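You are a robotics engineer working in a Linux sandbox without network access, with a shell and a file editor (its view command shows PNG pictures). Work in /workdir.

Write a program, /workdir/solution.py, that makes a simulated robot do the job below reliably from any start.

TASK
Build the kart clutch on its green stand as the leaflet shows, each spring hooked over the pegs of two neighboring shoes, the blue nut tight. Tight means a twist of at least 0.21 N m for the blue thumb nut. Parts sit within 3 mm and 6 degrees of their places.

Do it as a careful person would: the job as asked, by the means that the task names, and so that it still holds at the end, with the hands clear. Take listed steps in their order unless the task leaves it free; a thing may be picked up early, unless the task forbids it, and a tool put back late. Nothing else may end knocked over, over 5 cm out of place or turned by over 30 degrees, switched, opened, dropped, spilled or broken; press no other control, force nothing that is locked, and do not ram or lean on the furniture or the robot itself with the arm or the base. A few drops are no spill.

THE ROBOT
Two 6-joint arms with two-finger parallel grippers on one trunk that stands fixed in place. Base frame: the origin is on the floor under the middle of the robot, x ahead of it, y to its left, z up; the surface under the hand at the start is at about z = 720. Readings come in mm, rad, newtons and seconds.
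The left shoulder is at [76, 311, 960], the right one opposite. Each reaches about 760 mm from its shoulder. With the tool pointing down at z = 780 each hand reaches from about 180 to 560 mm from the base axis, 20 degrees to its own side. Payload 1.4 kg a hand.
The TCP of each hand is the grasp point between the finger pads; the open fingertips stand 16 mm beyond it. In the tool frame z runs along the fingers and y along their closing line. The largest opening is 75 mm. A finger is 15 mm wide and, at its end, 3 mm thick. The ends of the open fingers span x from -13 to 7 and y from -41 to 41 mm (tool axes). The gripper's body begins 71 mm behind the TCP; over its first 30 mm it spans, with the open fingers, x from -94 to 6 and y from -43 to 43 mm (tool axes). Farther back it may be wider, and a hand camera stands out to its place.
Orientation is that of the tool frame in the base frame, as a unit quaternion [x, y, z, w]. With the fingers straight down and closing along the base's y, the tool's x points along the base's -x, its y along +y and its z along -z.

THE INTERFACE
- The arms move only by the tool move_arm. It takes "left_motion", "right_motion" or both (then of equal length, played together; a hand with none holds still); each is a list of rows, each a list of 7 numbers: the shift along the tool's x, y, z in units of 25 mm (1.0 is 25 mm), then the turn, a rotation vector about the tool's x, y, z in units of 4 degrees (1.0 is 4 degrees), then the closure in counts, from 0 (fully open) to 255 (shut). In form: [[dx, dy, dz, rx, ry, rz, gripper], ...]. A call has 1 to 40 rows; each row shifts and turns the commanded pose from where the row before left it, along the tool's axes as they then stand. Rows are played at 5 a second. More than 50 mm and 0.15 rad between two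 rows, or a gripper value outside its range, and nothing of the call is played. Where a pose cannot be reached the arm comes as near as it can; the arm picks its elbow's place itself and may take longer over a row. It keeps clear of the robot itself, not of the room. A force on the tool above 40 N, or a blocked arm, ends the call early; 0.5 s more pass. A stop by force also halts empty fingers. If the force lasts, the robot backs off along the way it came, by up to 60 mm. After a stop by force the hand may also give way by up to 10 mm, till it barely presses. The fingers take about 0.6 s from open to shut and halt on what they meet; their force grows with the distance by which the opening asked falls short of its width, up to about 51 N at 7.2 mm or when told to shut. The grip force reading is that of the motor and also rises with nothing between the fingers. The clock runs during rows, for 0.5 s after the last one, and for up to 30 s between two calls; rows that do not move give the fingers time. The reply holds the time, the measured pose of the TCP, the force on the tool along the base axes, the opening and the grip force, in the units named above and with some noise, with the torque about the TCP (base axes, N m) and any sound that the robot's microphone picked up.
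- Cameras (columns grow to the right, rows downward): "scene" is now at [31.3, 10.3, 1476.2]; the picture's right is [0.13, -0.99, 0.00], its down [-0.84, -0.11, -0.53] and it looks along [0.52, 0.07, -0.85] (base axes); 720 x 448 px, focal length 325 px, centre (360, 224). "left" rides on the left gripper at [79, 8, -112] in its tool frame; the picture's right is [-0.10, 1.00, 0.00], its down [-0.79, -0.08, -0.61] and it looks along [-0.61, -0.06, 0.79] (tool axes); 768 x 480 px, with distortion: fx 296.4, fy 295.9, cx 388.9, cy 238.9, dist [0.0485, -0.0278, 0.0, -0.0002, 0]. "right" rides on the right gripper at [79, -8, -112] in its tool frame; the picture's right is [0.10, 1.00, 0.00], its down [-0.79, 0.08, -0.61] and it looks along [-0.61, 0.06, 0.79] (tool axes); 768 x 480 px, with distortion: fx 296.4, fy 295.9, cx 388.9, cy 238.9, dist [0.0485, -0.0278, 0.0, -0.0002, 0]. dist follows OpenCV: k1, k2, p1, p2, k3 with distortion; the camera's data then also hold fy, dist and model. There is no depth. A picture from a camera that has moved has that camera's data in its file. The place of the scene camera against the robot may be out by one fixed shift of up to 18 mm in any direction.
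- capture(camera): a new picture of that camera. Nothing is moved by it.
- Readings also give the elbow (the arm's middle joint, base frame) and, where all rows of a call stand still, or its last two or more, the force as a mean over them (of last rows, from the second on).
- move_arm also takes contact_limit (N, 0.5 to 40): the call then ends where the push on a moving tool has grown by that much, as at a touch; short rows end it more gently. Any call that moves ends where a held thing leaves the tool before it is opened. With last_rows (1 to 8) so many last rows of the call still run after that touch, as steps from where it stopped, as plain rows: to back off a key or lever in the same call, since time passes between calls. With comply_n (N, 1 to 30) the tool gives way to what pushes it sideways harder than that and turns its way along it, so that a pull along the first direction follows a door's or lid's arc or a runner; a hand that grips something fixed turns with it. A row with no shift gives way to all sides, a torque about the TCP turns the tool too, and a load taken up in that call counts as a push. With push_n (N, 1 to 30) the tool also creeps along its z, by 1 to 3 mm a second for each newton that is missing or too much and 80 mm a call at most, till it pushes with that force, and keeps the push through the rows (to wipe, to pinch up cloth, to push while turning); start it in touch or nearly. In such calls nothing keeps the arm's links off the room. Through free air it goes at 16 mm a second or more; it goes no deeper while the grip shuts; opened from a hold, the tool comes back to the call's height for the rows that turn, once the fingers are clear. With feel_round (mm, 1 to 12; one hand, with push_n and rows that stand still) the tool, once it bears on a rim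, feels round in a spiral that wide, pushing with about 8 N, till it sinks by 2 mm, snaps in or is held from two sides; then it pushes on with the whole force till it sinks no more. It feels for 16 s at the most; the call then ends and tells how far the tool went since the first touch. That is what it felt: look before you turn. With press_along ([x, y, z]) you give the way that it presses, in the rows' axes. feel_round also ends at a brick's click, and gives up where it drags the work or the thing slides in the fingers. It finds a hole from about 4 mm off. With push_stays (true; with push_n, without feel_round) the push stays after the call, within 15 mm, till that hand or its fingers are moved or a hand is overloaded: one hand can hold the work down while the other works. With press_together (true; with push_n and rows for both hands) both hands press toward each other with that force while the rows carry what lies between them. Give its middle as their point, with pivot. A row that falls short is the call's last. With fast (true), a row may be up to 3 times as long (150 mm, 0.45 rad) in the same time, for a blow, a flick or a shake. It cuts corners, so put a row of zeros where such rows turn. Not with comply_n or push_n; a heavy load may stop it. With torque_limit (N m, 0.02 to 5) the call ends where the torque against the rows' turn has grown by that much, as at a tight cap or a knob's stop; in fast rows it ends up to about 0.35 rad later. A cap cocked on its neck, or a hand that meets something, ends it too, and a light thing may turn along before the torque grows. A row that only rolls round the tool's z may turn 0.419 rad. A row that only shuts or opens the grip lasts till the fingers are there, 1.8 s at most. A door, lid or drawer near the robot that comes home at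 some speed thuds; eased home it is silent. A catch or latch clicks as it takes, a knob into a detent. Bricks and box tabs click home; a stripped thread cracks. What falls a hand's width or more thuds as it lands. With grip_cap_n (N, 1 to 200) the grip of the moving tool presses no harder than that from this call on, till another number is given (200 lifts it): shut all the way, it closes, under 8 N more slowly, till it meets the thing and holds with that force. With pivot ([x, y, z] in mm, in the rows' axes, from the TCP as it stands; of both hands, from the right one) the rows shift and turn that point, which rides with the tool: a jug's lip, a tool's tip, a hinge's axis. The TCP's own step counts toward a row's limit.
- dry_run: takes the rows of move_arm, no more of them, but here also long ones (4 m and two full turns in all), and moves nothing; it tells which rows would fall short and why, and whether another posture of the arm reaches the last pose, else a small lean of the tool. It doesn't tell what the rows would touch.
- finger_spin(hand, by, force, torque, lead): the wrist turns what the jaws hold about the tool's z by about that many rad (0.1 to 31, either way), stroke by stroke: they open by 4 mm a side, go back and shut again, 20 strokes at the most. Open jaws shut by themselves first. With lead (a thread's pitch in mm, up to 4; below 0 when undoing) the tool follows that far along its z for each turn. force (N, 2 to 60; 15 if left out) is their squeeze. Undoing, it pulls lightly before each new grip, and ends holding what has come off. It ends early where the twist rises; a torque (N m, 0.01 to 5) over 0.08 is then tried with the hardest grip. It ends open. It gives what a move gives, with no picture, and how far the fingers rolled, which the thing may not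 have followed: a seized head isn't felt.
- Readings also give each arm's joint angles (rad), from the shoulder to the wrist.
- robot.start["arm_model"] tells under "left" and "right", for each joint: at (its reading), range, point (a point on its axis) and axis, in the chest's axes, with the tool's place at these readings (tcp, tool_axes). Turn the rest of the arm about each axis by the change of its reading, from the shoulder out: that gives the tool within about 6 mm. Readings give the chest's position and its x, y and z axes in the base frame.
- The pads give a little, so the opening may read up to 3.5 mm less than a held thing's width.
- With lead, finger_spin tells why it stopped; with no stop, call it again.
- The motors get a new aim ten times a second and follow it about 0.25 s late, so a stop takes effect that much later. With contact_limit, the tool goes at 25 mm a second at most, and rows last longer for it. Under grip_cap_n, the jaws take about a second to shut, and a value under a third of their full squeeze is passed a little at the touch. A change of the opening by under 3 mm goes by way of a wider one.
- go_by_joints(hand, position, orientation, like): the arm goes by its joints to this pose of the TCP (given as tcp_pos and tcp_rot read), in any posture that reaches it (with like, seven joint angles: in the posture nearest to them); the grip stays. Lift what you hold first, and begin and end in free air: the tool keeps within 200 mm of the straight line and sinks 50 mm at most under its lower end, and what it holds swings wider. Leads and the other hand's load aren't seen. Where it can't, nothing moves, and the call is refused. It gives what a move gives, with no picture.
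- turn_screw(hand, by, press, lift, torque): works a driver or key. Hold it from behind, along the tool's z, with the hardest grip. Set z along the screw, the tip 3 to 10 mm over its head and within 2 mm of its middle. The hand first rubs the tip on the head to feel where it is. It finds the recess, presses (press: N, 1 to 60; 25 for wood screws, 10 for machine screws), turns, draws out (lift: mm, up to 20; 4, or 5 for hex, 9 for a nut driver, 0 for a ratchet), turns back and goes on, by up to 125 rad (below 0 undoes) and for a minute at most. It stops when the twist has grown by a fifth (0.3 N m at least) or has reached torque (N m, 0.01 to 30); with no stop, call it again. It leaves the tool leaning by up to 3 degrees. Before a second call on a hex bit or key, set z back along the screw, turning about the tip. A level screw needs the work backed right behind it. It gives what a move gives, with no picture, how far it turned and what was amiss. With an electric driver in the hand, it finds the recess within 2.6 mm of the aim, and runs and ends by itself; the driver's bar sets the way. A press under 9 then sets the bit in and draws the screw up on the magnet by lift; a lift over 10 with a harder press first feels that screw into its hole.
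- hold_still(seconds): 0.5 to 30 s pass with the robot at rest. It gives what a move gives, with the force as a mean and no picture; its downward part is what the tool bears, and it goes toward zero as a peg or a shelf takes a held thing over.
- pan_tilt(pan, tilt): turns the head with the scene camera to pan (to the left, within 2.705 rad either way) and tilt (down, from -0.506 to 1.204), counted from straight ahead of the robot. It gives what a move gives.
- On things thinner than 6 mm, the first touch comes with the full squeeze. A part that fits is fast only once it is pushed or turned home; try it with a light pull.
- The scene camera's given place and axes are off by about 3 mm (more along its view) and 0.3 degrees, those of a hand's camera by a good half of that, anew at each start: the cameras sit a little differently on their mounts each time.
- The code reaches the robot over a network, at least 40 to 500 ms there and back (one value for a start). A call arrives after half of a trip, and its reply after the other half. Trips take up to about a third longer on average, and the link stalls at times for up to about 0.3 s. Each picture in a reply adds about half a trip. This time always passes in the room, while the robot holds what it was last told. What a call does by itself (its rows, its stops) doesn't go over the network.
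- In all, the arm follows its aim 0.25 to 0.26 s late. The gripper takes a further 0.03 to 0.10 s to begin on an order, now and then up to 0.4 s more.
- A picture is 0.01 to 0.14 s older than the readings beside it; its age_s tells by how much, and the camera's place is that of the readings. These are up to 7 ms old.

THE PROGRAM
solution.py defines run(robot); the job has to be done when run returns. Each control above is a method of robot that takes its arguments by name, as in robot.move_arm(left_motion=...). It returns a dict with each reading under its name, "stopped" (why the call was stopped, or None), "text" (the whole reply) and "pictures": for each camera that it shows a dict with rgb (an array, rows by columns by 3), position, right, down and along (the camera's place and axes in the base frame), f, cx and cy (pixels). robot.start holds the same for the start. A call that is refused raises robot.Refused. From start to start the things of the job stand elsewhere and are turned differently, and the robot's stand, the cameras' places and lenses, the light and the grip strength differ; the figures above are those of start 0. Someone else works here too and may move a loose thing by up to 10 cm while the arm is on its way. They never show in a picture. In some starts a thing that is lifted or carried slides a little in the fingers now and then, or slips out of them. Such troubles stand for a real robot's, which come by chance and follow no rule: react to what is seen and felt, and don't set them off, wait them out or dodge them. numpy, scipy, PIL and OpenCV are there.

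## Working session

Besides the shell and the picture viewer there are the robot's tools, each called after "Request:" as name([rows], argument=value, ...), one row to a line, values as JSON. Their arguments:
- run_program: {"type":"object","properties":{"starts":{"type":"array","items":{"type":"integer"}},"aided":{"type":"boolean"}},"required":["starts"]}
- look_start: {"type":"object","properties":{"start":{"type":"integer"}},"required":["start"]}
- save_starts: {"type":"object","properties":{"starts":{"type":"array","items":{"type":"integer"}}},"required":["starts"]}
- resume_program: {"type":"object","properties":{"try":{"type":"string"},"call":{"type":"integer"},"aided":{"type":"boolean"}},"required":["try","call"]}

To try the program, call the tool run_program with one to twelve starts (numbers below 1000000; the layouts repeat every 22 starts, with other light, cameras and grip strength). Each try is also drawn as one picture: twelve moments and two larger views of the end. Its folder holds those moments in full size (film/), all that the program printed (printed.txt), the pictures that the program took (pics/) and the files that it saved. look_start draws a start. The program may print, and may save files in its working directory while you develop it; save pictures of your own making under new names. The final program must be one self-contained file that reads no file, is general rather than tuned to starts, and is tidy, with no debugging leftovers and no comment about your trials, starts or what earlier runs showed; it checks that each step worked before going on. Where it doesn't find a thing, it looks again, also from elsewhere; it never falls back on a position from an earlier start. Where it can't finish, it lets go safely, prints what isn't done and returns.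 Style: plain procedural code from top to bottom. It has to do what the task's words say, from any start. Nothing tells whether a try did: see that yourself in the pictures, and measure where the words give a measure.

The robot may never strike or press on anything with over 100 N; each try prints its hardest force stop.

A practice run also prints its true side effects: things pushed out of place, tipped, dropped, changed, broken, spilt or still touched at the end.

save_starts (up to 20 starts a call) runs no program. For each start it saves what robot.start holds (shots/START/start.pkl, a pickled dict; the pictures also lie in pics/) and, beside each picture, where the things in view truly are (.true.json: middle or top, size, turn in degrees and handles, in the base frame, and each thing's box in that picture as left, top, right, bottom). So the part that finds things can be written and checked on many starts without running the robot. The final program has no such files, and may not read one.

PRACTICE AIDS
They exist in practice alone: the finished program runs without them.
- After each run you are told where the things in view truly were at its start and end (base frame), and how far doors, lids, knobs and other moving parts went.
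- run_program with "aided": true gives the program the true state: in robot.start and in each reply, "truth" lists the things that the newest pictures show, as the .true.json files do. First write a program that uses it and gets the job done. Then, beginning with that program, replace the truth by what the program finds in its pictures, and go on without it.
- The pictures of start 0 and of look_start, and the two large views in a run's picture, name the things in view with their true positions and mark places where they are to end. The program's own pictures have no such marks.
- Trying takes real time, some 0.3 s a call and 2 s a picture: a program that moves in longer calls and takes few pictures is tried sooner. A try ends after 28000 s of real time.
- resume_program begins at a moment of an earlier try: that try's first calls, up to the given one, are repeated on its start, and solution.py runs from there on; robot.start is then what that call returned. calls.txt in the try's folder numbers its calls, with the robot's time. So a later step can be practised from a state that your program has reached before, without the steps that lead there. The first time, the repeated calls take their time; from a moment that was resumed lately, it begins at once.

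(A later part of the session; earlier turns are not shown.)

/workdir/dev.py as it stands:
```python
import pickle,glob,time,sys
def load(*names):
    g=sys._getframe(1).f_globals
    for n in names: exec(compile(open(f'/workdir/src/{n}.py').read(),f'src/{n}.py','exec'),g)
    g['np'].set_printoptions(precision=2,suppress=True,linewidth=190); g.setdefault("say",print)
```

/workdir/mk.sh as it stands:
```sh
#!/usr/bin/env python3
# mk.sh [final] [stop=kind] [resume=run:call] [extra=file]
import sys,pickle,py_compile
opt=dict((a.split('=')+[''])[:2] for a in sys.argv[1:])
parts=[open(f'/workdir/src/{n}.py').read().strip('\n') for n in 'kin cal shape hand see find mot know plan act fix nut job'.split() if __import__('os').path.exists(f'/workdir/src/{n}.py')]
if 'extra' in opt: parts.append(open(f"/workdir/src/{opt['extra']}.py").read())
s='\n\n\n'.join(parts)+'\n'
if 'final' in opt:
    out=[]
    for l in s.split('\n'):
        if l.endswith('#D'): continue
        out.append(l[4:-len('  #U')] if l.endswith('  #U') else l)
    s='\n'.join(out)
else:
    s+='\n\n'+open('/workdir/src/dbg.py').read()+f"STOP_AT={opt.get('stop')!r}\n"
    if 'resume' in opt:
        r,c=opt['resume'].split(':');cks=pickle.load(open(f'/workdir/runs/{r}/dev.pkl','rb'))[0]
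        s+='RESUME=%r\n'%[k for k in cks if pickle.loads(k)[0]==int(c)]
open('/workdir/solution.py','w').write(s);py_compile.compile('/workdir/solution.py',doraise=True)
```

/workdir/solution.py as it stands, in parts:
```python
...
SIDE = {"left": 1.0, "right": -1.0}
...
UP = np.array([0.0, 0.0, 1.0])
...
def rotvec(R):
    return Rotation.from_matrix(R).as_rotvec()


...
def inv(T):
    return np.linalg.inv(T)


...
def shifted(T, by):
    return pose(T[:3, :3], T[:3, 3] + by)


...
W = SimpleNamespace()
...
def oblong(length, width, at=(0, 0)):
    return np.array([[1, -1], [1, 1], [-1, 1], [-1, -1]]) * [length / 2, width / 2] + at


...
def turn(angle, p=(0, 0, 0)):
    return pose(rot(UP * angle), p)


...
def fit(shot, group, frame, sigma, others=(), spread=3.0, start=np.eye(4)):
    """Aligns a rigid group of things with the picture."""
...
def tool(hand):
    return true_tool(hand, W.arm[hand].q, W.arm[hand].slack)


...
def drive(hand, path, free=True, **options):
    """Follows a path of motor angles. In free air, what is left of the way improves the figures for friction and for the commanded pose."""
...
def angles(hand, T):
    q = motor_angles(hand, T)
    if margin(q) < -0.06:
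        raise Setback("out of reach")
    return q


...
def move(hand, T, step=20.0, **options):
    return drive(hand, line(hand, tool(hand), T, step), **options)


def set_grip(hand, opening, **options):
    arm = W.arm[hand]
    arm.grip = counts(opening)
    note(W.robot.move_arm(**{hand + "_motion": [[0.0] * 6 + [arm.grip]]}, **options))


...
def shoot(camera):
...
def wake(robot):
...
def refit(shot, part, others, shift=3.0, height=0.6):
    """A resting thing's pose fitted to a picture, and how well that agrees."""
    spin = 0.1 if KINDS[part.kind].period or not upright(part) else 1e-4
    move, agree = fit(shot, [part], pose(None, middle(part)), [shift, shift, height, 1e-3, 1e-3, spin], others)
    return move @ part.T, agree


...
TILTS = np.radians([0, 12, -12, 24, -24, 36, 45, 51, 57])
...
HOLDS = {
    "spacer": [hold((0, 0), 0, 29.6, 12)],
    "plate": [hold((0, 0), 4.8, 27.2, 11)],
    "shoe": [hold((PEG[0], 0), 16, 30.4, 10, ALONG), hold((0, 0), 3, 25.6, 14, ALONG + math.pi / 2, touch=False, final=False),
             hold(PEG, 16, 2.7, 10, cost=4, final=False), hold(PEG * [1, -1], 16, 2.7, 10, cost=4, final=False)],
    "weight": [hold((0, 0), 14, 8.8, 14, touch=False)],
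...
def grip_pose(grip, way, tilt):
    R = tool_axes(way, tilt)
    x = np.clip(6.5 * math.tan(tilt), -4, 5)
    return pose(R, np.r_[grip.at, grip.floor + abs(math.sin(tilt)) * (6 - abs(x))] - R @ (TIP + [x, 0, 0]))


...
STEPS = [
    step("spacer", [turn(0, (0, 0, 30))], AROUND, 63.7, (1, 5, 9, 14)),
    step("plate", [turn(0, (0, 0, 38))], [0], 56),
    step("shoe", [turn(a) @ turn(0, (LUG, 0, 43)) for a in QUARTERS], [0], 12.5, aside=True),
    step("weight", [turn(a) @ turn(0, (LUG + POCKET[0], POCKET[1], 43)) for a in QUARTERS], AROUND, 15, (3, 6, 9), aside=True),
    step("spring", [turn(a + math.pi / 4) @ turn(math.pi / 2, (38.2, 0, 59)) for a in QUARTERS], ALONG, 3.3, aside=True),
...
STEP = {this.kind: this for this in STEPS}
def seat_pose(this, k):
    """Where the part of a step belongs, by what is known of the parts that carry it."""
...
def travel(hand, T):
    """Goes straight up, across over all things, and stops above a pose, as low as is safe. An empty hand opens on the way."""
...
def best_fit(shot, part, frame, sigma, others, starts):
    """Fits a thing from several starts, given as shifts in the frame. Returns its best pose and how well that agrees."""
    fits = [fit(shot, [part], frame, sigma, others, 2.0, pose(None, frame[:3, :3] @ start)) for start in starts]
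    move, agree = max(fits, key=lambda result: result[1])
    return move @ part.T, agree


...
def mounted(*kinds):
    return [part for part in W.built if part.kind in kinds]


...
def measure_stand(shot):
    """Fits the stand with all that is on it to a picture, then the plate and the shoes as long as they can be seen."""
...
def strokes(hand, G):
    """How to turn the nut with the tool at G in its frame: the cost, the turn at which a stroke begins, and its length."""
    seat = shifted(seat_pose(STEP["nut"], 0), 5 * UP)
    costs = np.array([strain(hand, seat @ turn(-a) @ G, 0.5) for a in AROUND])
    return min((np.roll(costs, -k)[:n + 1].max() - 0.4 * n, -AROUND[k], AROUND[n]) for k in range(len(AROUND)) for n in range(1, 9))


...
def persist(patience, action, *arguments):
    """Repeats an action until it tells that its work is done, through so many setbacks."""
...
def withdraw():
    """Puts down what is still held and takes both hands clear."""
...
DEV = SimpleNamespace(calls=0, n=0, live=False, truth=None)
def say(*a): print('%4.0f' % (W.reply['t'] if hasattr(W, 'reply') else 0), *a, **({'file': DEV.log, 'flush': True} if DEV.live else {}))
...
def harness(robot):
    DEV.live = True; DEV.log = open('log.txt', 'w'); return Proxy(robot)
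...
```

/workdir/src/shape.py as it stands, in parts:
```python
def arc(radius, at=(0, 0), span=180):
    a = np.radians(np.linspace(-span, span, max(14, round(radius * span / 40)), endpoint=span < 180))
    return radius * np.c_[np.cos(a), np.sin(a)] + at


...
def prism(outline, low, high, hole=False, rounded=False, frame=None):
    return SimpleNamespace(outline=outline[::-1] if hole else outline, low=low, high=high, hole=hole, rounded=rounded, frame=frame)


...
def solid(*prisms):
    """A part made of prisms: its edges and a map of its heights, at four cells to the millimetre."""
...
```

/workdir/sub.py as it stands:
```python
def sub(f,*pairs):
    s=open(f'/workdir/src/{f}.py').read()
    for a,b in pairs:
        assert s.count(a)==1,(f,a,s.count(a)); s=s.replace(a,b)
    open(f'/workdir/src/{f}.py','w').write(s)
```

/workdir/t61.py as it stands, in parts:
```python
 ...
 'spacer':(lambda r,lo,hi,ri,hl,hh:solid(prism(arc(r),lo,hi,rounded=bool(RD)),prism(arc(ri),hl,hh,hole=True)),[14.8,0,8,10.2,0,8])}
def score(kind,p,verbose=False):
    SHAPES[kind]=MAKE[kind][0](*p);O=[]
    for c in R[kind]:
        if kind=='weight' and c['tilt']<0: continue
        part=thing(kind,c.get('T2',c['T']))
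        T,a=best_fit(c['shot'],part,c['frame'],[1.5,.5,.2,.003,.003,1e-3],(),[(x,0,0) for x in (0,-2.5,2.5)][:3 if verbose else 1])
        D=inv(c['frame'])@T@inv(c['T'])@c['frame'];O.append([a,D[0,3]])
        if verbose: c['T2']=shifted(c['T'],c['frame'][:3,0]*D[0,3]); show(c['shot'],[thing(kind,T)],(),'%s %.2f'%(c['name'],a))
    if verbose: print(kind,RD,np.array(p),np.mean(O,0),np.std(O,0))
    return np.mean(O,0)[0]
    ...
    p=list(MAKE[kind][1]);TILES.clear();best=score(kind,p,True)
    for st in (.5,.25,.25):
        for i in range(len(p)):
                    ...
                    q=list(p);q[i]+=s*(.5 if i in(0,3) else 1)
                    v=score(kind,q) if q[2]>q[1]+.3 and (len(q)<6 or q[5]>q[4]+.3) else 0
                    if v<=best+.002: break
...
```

View /workdir/v/a.png

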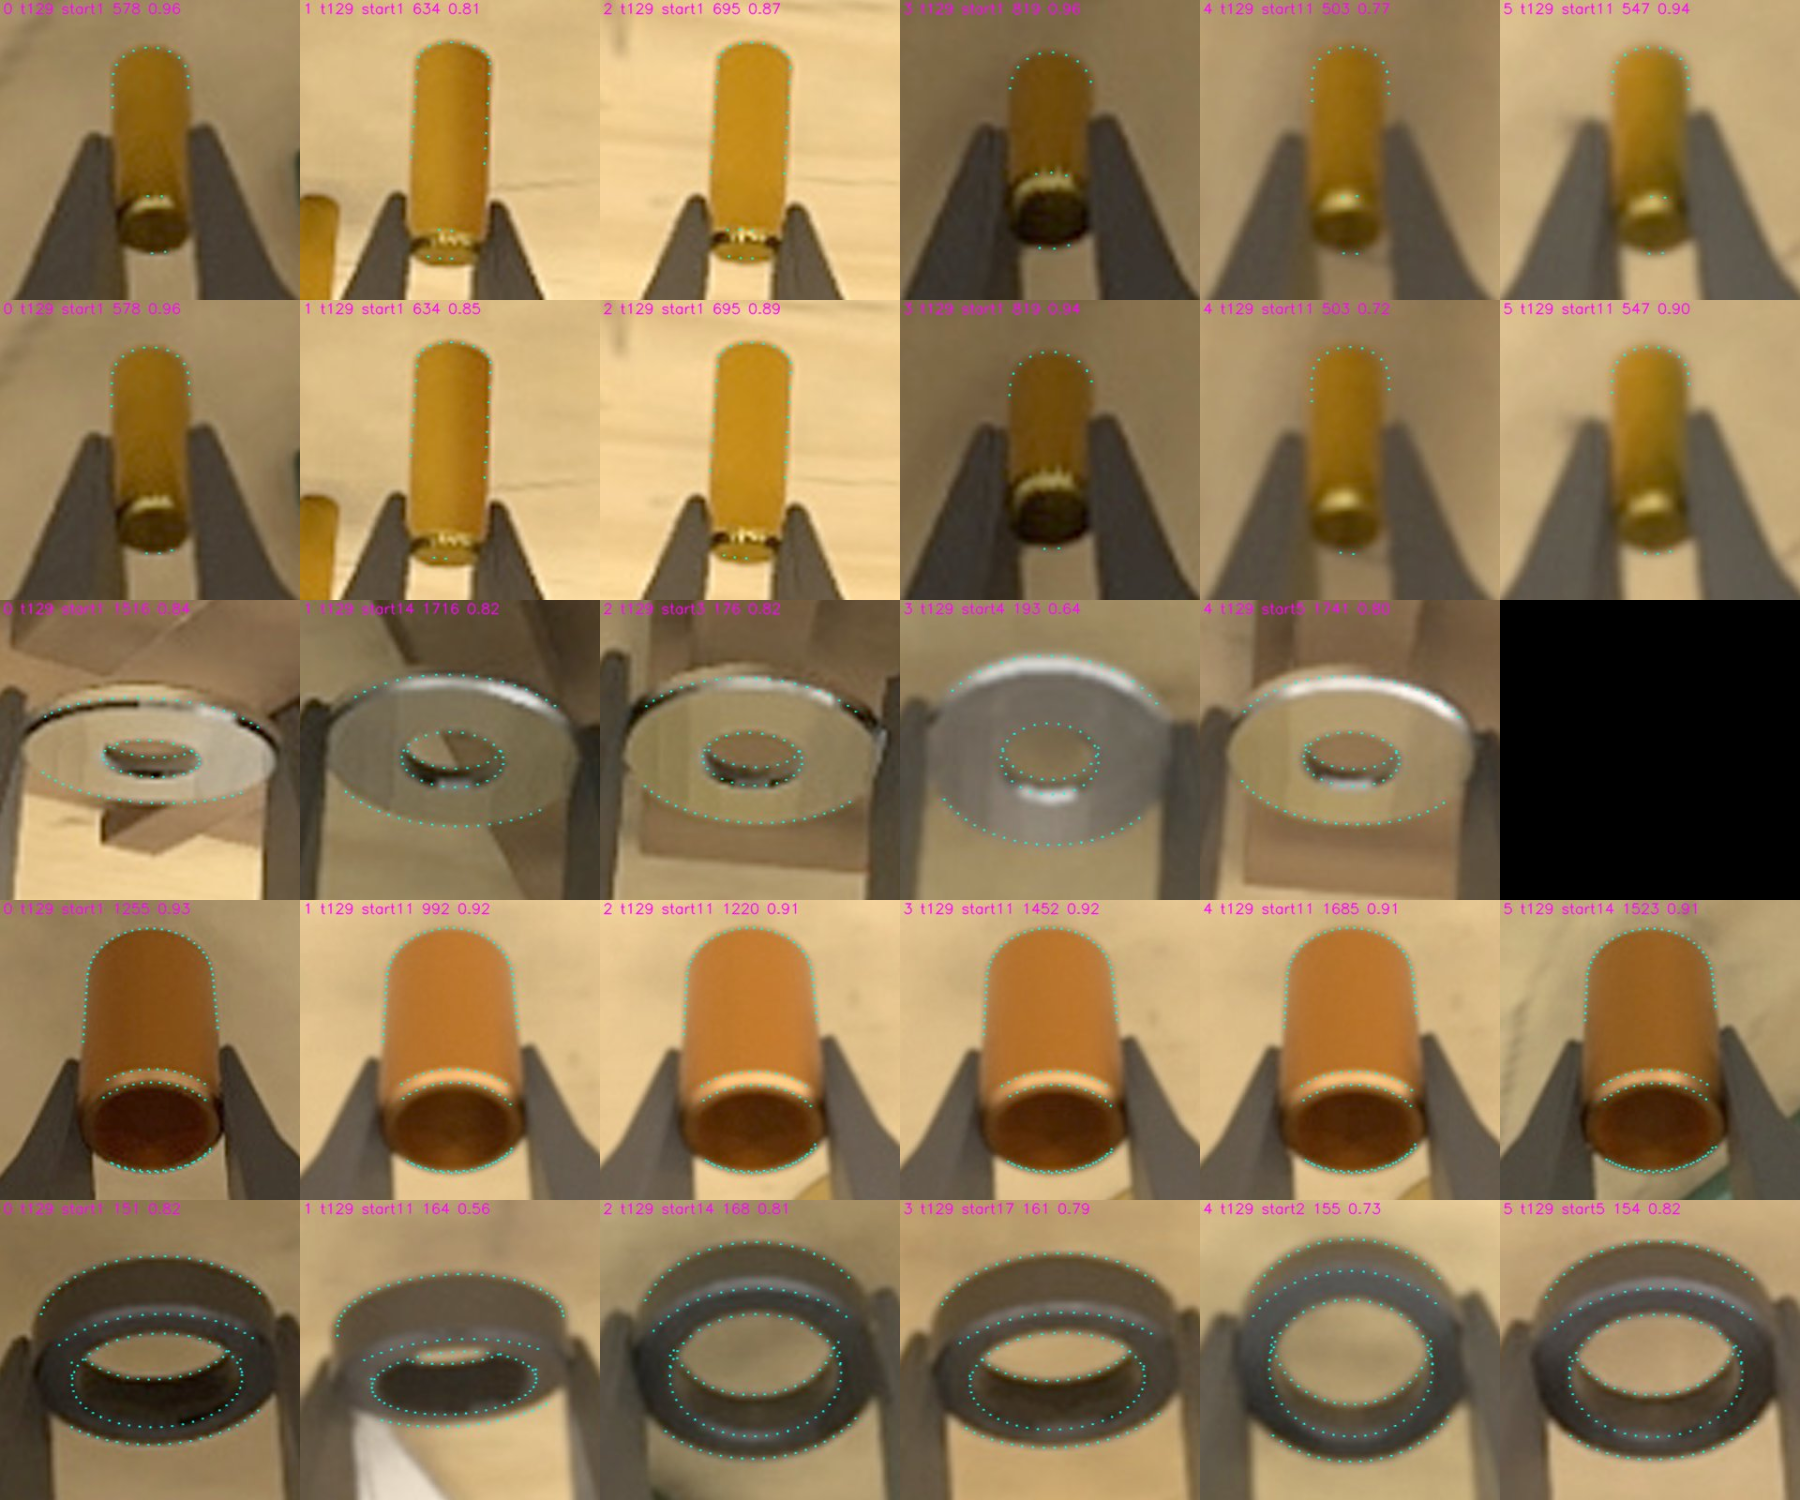

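```bash
cd /workdir && python3 - <<'EOF'
s=open('t61.py').read()
a=s.index("MAKE=");b=s.index("def score")
s=s[:a]+'''MAKE={'weight':(lambda r,c:solid(prism(arc(r),c,25-c,rounded=bool(RD))),[4.4,.8]),
 'bush':(lambda r,c,ci,ri:solid(prism(arc(r),c,40-c,rounded=bool(RD)),prism(arc(ri),ci,40-ci,hole=True)),[12.35,1,0,10.8]),
 'washer':(lambda r,c,ci,ri:solid(prism(arc(r),c,3-c,rounded=bool(RD)),prism(arc(ri),ci,3-ci,hole=True)),[14.5,.5,.3,5.7]),
 'spacer':(lambda r,c,ci,ri:solid(prism(arc(r),c,8-c,rounded=bool(RD)),prism(arc(ri),ci,8-ci,hole=True)),[14.3,.2,.3,10.2])}
'''+s[b:]
s=s.replace("if q[2]>q[1]+.3 and (len(q)<6 or q[5]>q[4]+.3) else 0","if min(q)>=0 and (kind!='washer' or max(q[1:3])<1.4) else 0").replace("(.5,.25,.25)","(.4,.2,.2)")
open('t61.py','w').write(s)
EOF
python3 t61.py weight,washer & python3 t61.py bush,spacer; wait
```

```text
bush 0 [12.35  1.    0.   10.8 ] [0.84 0.18] [0.03 0.47]
bush 0 [12.55  1.2   0.   11.  ] [0.87 0.52] [0.03 0.52]
bush 1 [12.35  1.    0.   10.8 ] [0.85 0.28] [0.02 0.5 ]
bush 1 [12.35  1.    0.   11.  ] [0.88 0.35] [0.03 0.51]
spacer 0 [14.3  0.2  0.3 10.2] [ 0.74 -0.74] [0.08 0.82]
spacer 0 [14.3  0.2  0.7  9.9] [ 0.76 -0.8 ] [0.08 0.83]
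spacer 1 [14.3  0.2  0.3 10.2] [ 0.78 -0.83] [0.06 0.82]
spacer 1 [14.3  0.2  0.3 10.2] [ 0.77 -0.84] [0.07 0.82]
weight 0 [4.4 0.8] [0.9  1.05] [0.06 1.58]
weight 0 [4.3 0.8] [0.9  0.92] [0.05 1.7 ]
weight 1 [4.4 0.8] [0.91 1.08] [0.06 1.7 ]
weight 1 [4.3 0.8] [0.91 0.92] [0.05 1.7 ]
washer 0 [14.5  0.5  0.3  5.7] [0.72 2.7 ] [0.04 0.52]
washer 0 [14.2  0.1  0.3  5.7] [0.74 2.34] [0.04 0.73]
washer 1 [14.5  0.5  0.3  5.7] [0.71 2.86] [0.04 0.46]
washer 1 [14.5  0.5  0.3  5.7] [0.71 2.79] [0.04 0.45]
```

```bash
cd /workdir && python3 - <<'EOF'
from sub import sub
sub('shape',
('"bush": solid(prism(arc(12.35), 0, 40, rounded=True), prism(arc(9.7), 0, 40, hole=True)),','"bush": solid(prism(arc(12.35), 1, 39, rounded=True), prism(arc(11), 0, 40, hole=True)),'),
('solid(*ring(14.8, 10.2, 8))','solid(*ring(14.3, 10.1, 0.3, 7.7))'),
('solid(*ring(14.7, 5.5, 2.8))','solid(*ring(14.3, 5.7, 0.3, 2.7))'),
('solid(prism(arc(4.4), 0, 25))','solid(prism(arc(4.4), 0.8, 24.2, rounded=True))'),
('''def ring(outer, inner, high):
    return prism(arc(outer), 0, high), prism(arc(inner), 0, high, hole=True)''','''def ring(outer, inner, low, high):
    return prism(arc(outer), low, high), prism(arc(inner), low, high, hole=True)'''),
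('p.low if p.hole else p.high, shift=4)','0 if p.hole else p.high, shift=4)'),
('height=rows[:, 2].max(),','height=rows[:, 2].max() + rows[:, 2].min(),'),
('prism(oblong(13, 196), 4, 11.3)','prism(oblong(13, 196), 4, 11.4)'))
sub('know',('def refit(shot, part, others, shift=3.0, height=0.6):','def refit(shot, part, others, shift=3.0):'),('[shift, shift, height, 1e-3, 1e-3, spin]','[shift, shift, 0.1, 1e-3, 1e-3, spin]'))
sub('act',
('''        T, agree = best_fit(shot, part, frame, [1.5, 0.5, 0.2, 0.003, 0.003, spin], others, [(x, 0, 0) for x in (0, -2.5, 2.5)])
    else:
        least = max(0.4, 0.08 + fit(shot, [part], frame, [0.15, 0.15, 0.1, 1e-3, 1e-3, 1e-3], others, 1.0)[1])
''','''        T, agree = best_fit(shot, part, frame, [1.5, 0.5, 0.2, 0.003, 0.003, spin], others, [(x, 0, 0) for x in (0, -2.5, 2.5)])
        arm.agree = agree if agree > least else 1.0
    else:
        still = fit(shot, [part], frame, [0.15, 0.15, 0.1, 1e-3, 1e-3, 1e-3], others, 1.0)[1]
        least = max(0.4, still + (0.08 if still < arm.agree - 0.08 else 0.2))
'''))
EOF
cat > src/e7.py <<'EOF'
def experiment(robot):
    robot = harness(robot); wake(robot); persist(1, begin)
    for this in STEPS[-2:]: persist(4, advance, this)
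    persist(2, tighten)
    say("TIGHT")
    nut, grip = mounted("nut")[0], HOLDS["nut"][0]
    options = [(hand, tilt, shifted(grip_pose(grip, 0, tilt), 1.5 * UP)) for hand in SIDE for tilt in TILTS[[0, 1, 3, 5]]]
    hand, _, G = min(options, key=lambda option: strokes(option[0], option[2])[0] + (option[1] / 0.3) ** 2)
    _, begin_, length = strokes(hand, G)
    axis = seat_pose(STEP["nut"], 0)
    travel(hand, axis @ turn(begin_ - .3) @ G); set_grip(hand, 46); measure_stand(shoot(hand)); axis = seat_pose(STEP["nut"], 0)
    move(hand, axis @ turn(begin_ - .3) @ G, 6); set_grip(hand, 0)
    for a in np.repeat([.01, .02, .03, .04, .05, .06, .08, .1, .12, .15], 3):
        before = tool(hand)
        drive(hand, [angles(hand, axis @ turn(-a) @ inv(axis) @ tool(hand))], free=False)
        shot = shoot(hand)
        say("  strip", a, "went %.4f" % -rotvec(tool(hand)[:3, :3] @ before[:3, :3].T)[2], W.reply[hand + "_wrist_torque"], W.arm[hand].opening, [(x["centre"], x["yaw"]) for x in (DEV.truth or []) if "nut" in x["name"]], DEV.heard)
    set_grip(hand, 46); withdraw()
EOF
python3 - <<'EOF'
from sub import sub
sub('dbg',("DEV.truth = out.get('truth', DEV.truth)","DEV.truth = out.get('truth', DEV.truth)\n            if name != 'capture':\n                DEV.heard = [l for l in out['text'].split('\\n') if not l.startswith(('left', 'right', 'chest', 'head', 't:'))]\n                if DEV.heard and not out['stopped']: say('HEARD', DEV.heard)"))
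EOF
cat > names.py <<'EOF'
import ast,builtins,symtable
src=open('solution.py').read();top=symtable.symtable(src,'s','exec')
known={s.get_name() for s in top.get_symbols() if s.is_assigned() or s.is_imported() or s.is_namespace()}|set(dir(builtins));used=set()
def walk(t):
    for s in t.get_symbols():
        if s.is_referenced() and (s.is_global() or t is top):
            used.add(s.get_name())
            if s.get_name() not in known: print('undefined',t.get_name(),s.get_name())
        if t is not top and s.is_local() and s.get_name() in known and s.get_name() not in dir(builtins): shadows.add((t.get_name(),s.get_name()))
    for c in t.get_children(): walk(c)
shadows=set();walk(top);print('unused',known-set(dir(builtins))-used);print('shadows',sorted(shadows))
EOF
./mk.sh extra=e7 && python3 names.py
```

```text
undefined restore RESUME
unused {'tiles', 'ConvexHull', 'floor', 'experiment', 'STOP_AT', 'restore', 'os', 'unsnap', 'glob', 'width'}
shadows [('__getattr__', 'name'), ('adjust', 'a'), ('adjust', 'move'), ('adjust', 'play'), ('advance', 'this'), ('align', 'move'), ('align', 'offset'), ('align', 'step'), ('align', 'x'), ('arc', 'a'), ('best_fit', 'move'), ('best_views', 'k'), ('best_views', 'way'), ('calibrate', 'a'), ('calibrate', 'r'), ('calibrate', 'step'), ('calibrate', 'x'), ('call', 'a'), ('call', 'k'), ('chain', 'a'), ('chain', 'tool'), ('checkpoint', 'k'), ('checkpoint', 'this'), ('clearance', 'k'), ('cog', 'a'), ('colour_maps', 'name'), ('eased', 'step'), ('edge_offsets', 'a'), ('edge_offsets', 'line'), ('edge_offsets', 'offset'), ('edge_offsets', 'run'), ('edges', 'move'), ('engage', 'k'), ('experiment', 'a'), ('experiment', 'this'), ('experiment', 'x'), ('first_look', 'a'), ('first_look', 'name'), ('flat_side', 'a'), ('flat_state', 'a'), ('flat_state',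 'k'), ('free_view', 'piece'), ('genexpr', 'a'), ('genexpr', 'k'), ('geometry', 'tool'), ('grain_features', 'k'), ('grain_features', 'x'), ('grain_matches', 'a'), ('grip_part', 'x'), ('grip_pose', 'way'), ('grip_pose', 'x'), ('gripper_corners', 'piece'), ('gripper_corners', 'side'), ('gripping', 'width'), ('hidden', 'x'), ('hold', 'floor'), ('hold', 'width'), ('ik', 'r'), ('ik', 'x'), ('inspect', 'way'), ('joint_path', 'a'), ('joint_path', 'k'), ('joint_path', 'step'), ('kind', 'spot'), ('lacking', 'name'), ('lambda', 'move'), ('line', 'step'), ('locate', 'floor'), ('measure_held', 'x'), ('measure_mount', 'a'), ('measure_mount', 'move'), ('measure_stand', 'move'), ('mount', 'this'), ('mounting', 'a'), ('move', 'step'), ('oblong', 'width'), ('open_seats', 'k'), ('open_seats', 'this'), ('orient', 'k'), ('orient', 'side'), ('pixels', 'x'), ('play', 'k'), ('play', 'name'), ('play', 'step'), ('posture', 'x'), ('prism_edges', 'k'), ('prism_edges', 'step'), ('ramp', 'x'), ('reach_down', 'x'), ('read_joints', 'r'), ('refit', 'move'), ('run', 'this'), ('say', 'a'), ('search', 'a'), ('search', 'k'), ('search', 'r'), ('seat_pose', 'a'), ('seat_pose', 'k'), ('seat_pose', 'this'), ('seek', 'name'), ('slab', 'x'), ('slide', 'a'), ('snap', 'k'), ('spot', 'name'), ('stances', 'a'), ('stances', 'floor'), ('step', 'name'), ('strokes', 'a'), ('suited', 'kind'), ('table_points', 'slide'), ('taking', 'k'), ('taking', 'way'), ('thing', 'kind'), ('tighten', 'begin'), ('tiles', 'name'), ('tiles', 'x'), ('travel', 'a'), ('travel', 'k'), ('unflatten', 'a'), ('worth', 'offset'), ('wrap', 'a')]
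```

Request:
run_program(starts=[3,4,6,7], aided=true)

```text
start 3: the program ran to its end; ended at 2637 s after 1391 calls; force stops 0; side effects: none; picture: runs/017_start3/film.png
truly, at the start (base frame, mm): black spacer middle [611.0, 70.0, 724.0], turned -165.0 degrees; drive plate middle [314.0, 142.0, 729.0], turned 77.0 degrees; clutch shoe middle [645.0, -327.0, 732.0], turned -7.0 degrees; brass weight middle [591.0, -392.0, 732.0], turned -136.0 degrees; red spring middle [362.0, -287.0, 735.0], turned -91.0 degrees; clutch shoe middle [617.0, -153.0, 732.0], turned 160.0 degrees; brass weight middle [567.0, -98.0, 732.0], turned 19.0 degrees; red spring middle [412.0, -288.0, 735.0], turned -91.0 degrees; clutch shoe middle [510.0, 191.0, 732.0], turned -9.0 degrees; brass weight middle [501.0, -404.0, 732.0], turned 50.0 degrees; red spring middle [462.0, -289.0, 735.0], turned -91.0 degrees; clutch shoe middle [353.0, -155.0, 732.0], turned -51.0 degrees; brass weight middle [446.0, -131.0, 732.0], turned -17.0 degrees; red spring middle [512.0, -290.0, 735.0], turned -91.0 degrees; bronze bush middle [376.0, 351.0, 740.0], turned 49.0 degrees; gold grease guard middle [469.0, 475.0, 725.0], turned -69.0 degrees
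truly, at the end (base frame, mm): black spacer middle [611.0, 70.0, 724.0], turned -165.0 degrees; drive plate middle [314.0, 142.0, 729.0], turned 77.0 degrees; clutch shoe middle [645.0, -327.0, 732.0], turned -7.0 degrees; brass weight middle [591.0, -392.0, 732.0], turned -136.0 degrees; red spring middle [363.0, -287.0, 735.0], turned -91.0 degrees; clutch shoe middle [617.0, -153.0, 732.0], turned 160.0 degrees; brass weight middle [567.0, -98.0, 732.0], turned 19.0 degrees; red spring middle [413.0, -288.0, 735.0], turned -91.0 degrees; clutch shoe middle [510.0, 191.0, 732.0], turned -9.0 degrees; brass weight middle [501.0, -404.0, 732.0], turned 50.0 degrees; red spring middle [463.0, -289.0, 735.0], turned -91.0 degrees; clutch shoe middle [353.0, -155.0, 732.0], turned -51.0 degrees; red spring middle [513.0, -290.0, 735.0], turned -91.0 degrees; bronze bush middle [376.0, 351.0, 740.0], turned 49.0 degrees; gold grease guard middle [469.0, 475.0, 725.0], turned -69.0 degrees; clutch drum middle [562.0, 304.0, 745.0], turned -95.0 degrees
Traceback (most recent call last):
  File "solution.py", line 2025, in run
    try: real_run(robot)
         ~~~~~~~~^^^^^^^
  File "solution.py", line 1944, in experiment
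    persist(2, tighten)
    ~~~~~~~^^^^^^^^^^^^
  File "solution.py", line 1892, in persist
    if action(*arguments):
       ~~~~~~^^^^^^^^^^^^
  File "solution.py", line 1803, in tighten
    raise Setback("the nut is not tight on its seat")
<run_path>.Setback: the nut is not tight on its seat

start 4: the program ran to its end; ended at 2359 s after 1388 calls; force stops 0; side effects: none; picture: runs/017_start4/film.png
truly, at the start (base frame, mm): black spacer middle [573.0, 43.0, 724.0], turned 1.0 degrees; drive plate middle [375.0, 152.0, 729.0], turned -64.0 degrees; clutch shoe middle [580.0, -25.0, 732.0], turned -88.0 degrees; brass weight middle [368.0, -237.0, 732.0], turned -79.0 degrees; red spring middle [462.0, -350.0, 735.0], turned -120.0 degrees; clutch shoe middle [324.0, 8.0, 732.0], turned -42.0 degrees; brass weight middle [658.0, -220.0, 732.0], turned 114.0 degrees; red spring middle [505.0, -375.0, 735.0], turned -120.0 degrees; clutch shoe middle [296.0, -120.0, 732.0], turned -56.0 degrees; brass weight middle [366.0, -294.0, 732.0], turned 54.0 degrees; red spring middle [548.0, -400.0, 735.0], turned -120.0 degrees; clutch shoe middle [650.0, -132.0, 732.0], turned -81.0 degrees; brass weight middle [389.0, -116.0, 732.0], turned 3.0 degrees; red spring middle [592.0, -425.0, 735.0], turned -120.0 degrees; bronze bush middle [399.0, 282.0, 740.0], turned -67.0 degrees; gold grease guard middle [510.0, 358.0, 725.0], turned -49.0 degrees
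truly, at the end (base frame, mm): black spacer middle [573.0, 43.0, 724.0], turned 1.0 degrees; drive plate middle [375.0, 152.0, 729.0], turned -64.0 degrees; clutch shoe middle [580.0, -25.0, 732.0], turned -88.0 degrees; brass weight middle [368.0, -237.0, 732.0], turned -79.0 degrees; clutch shoe middle [324.0, 8.0, 732.0], turned -42.0 degrees; brass weight middle [658.0, -220.0, 732.0], turned 114.0 degrees; clutch shoe middle [296.0, -120.0, 732.0], turned -56.0 degrees; clutch shoe middle [650.0, -132.0, 732.0], turned -81.0 degrees; bronze bush middle [399.0, 282.0, 740.0], turned -67.0 degrees; gold grease guard middle [510.0, 358.0, 725.0], turned -49.0 degrees; clutch drum middle [602.0, 184.0, 745.0], turned 28.0 degrees; thrust washer middle [460.0, 0.0, 816.0], turned -69.0 degrees; blue thumb nut middle [460.0, 0.0, 825.0], turned -105.0 degrees; leaflet middle [832.0, 21.0, 853.0], turned -84.0 degrees
Traceback (most recent call last):
  File "solution.py", line 2025, in run
    try: real_run(robot)
         ~~~~~~~~^^^^^^^
  File "solution.py", line 1944, in experiment
    persist(2, tighten)
    ~~~~~~~^^^^^^^^^^^^
  File "solution.py", line 1892, in persist
    if action(*arguments):
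       ~~~~~~^^^^^^^^^^^^
  File "solution.py", line 1803, in tighten
    raise Setback("the nut is not tight on its seat")
<run_path>.Setback: the nut is not tight on its seat

start 6: the program ran to its end; ended at 2306 s after 1399 calls; force stops 0; side effects: none; picture: runs/017_start6/film.png
truly, at the start (base frame, mm): black spacer middle [552.0, 54.0, 724.0], turned 164.0 degrees; drive plate middle [244.0, 328.0, 729.0], turned 105.0 degrees; clutch shoe middle [308.0, -73.0, 732.0], turned 51.0 degrees; brass weight middle [538.0, -251.0, 736.0], turned 89.0 degrees; red spring middle [388.0, -246.0, 735.0], turned -70.0 degrees; clutch shoe middle [326.0, 183.0, 732.0], turned -66.0 degrees; brass weight middle [457.0, -77.0, 732.0], turned -111.0 degrees; red spring middle [435.0, -229.0, 735.0], turned -70.0 degrees; clutch shoe middle [405.0, 27.0, 732.0], turned 110.0 degrees; brass weight middle [698.0, -162.0, 732.0], turned 111.0 degrees; red spring middle [482.0, -213.0, 735.0], turned -70.0 degrees; clutch shoe middle [608.0, -31.0, 732.0], turned 42.0 degrees; brass weight middle [513.0, -65.0, 732.0], turned -25.0 degrees; red spring middle [529.0, -196.0, 735.0], turned -70.0 degrees; bronze bush middle [310.0, 552.0, 740.0], turned 61.0 degrees; gold grease guard middle [540.0, 475.0, 725.0], turned 112.0 degrees
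truly, at the end (base frame, mm): black spacer middle [552.0, 54.0, 724.0], turned 164.0 degrees; drive plate middle [244.0, 328.0, 729.0], turned 105.0 degrees; clutch shoe middle [308.0, -73.0, 732.0], turned 51.0 degrees; brass weight middle [538.0, -251.0, 736.0], turned 89.0 degrees; red spring middle [388.0, -246.0, 735.0], turned -70.0 degrees; clutch shoe middle [326.0, 183.0, 732.0], turned -66.0 degrees; red spring middle [435.0, -229.0, 735.0], turned -70.0 degrees; clutch shoe middle [405.0, 27.0, 732.0], turned 110.0 degrees; red spring middle [482.0, -213.0, 735.0], turned -70.0 degrees; clutch shoe middle [608.0, -31.0, 732.0], turned 42.0 degrees; bronze bush middle [310.0, 552.0, 740.0], turned 61.0 degrees; gold grease guard middle [540.0, 475.0, 725.0], turned 112.0 degrees; clutch drum middle [472.0, 290.0, 745.0], turned 52.0 degrees; thrust washer middle [461.0, 150.0, 816.0], turned -34.0 degrees; blue thumb nut middle [460.0, 150.0, 825.0], turned -125.0 degrees; parts board middle [459.0, -221.0, 727.0], turned -70.0 degrees
Traceback (most recent call last):
  File "solution.py", line 2025, in run
    try: real_run(robot)
         ~~~~~~~~^^^^^^^
  File "solution.py", line 1944, in experiment
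    persist(2, tighten)
    ~~~~~~~^^^^^^^^^^^^
  File "solution.py", line 1892, in persist
    if action(*arguments):
       ~~~~~~^^^^^^^^^^^^
  File "solution.py", line 1803, in tighten
    raise Setback("the nut is not tight on its seat")
<run_path>.Setback: the nut is not tight on its seat

start 7: the program ran to its end; ended at 2781 s after 1395 calls; force stops 0; side effects: none; picture: runs/017_start7/film.png
truly, at the start (base frame, mm): black spacer middle [366.0, 376.0, 724.0], turned 78.0 degrees; drive plate middle [516.0, -73.0, 729.0], turned -6.0 degrees; clutch shoe middle [638.0, -199.0, 732.0], turned -68.0 degrees; brass weight middle [703.0, -37.0, 732.0], turned 66.0 degrees; red spring middle [406.0, -250.0, 735.0], turned -90.0 degrees; clutch shoe middle [358.0, -135.0, 732.0], turned -169.0 degrees; red spring middle [456.0, -251.0, 735.0], turned -90.0 degrees; clutch shoe middle [470.0, -407.0, 732.0], turned 54.0 degrees; brass weight middle [521.0, -159.0, 732.0], turned 39.0 degrees; red spring middle [506.0, -251.0, 735.0], turned -90.0 degrees; clutch shoe middle [551.0, 119.0, 732.0], turned -174.0 degrees; brass weight middle [440.0, -70.0, 732.0], turned -28.0 degrees; red spring middle [556.0, -251.0, 735.0], turned -90.0 degrees; bronze bush middle [352.0, 63.0, 740.0], turned -113.0 degrees; gold grease guard middle [437.0, 273.0, 725.0], turned -60.0 degrees; clutch drum middle [648.0, 84.0, 745.0], turned -12.0 degrees
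truly, at the end (base frame, mm): black spacer middle [366.0, 376.0, 724.0], turned 78.0 degrees; drive plate middle [516.0, -73.0, 729.0], turned -6.0 degrees; clutch shoe middle [638.0, -199.0, 732.0], turned -68.0 degrees; brass weight middle [703.0, -37.0, 732.0], turned 66.0 degrees; red spring middle [406.0, -250.0, 735.0], turned -90.0 degrees; clutch shoe middle [358.0, -135.0, 732.0], turned -169.0 degrees; red spring middle [456.0, -251.0, 735.0], turned -90.0 degrees; clutch shoe middle [470.0, -407.0, 732.0], turned 54.0 degrees; brass weight middle [521.0, -159.0, 732.0], turned 39.0 degrees; red spring middle [506.0, -251.0, 735.0], turned -90.0 degrees; clutch shoe middle [551.0, 119.0, 732.0], turned -174.0 degrees; brass weight middle [440.0, -70.0, 732.0], turned -28.0 degrees; red spring middle [556.0, -251.0, 735.0], turned -90.0 degrees; bronze bush middle [352.0, 63.0, 740.0], turned -113.0 degrees; gold grease guard middle [437.0, 273.0, 725.0], turned -60.0 degrees; clutch drum middle [648.0, 84.0, 745.0], turned -12.0 degrees
Traceback (most recent call last):
  File "solution.py", line 2025, in run
    try: real_run(robot)
         ~~~~~~~~^^^^^^^
  File "solution.py", line 1944, in experiment
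    persist(2, tighten)
    ~~~~~~~^^^^^^^^^^^^
  File "solution.py", line 1892, in persist
    if action(*arguments):
       ~~~~~~^^^^^^^^^^^^
  File "solution.py", line 1803, in tighten
    raise Setback("the nut is not tight on its seat")
<run_path>.Setback: the nut is not tight on its seat
```

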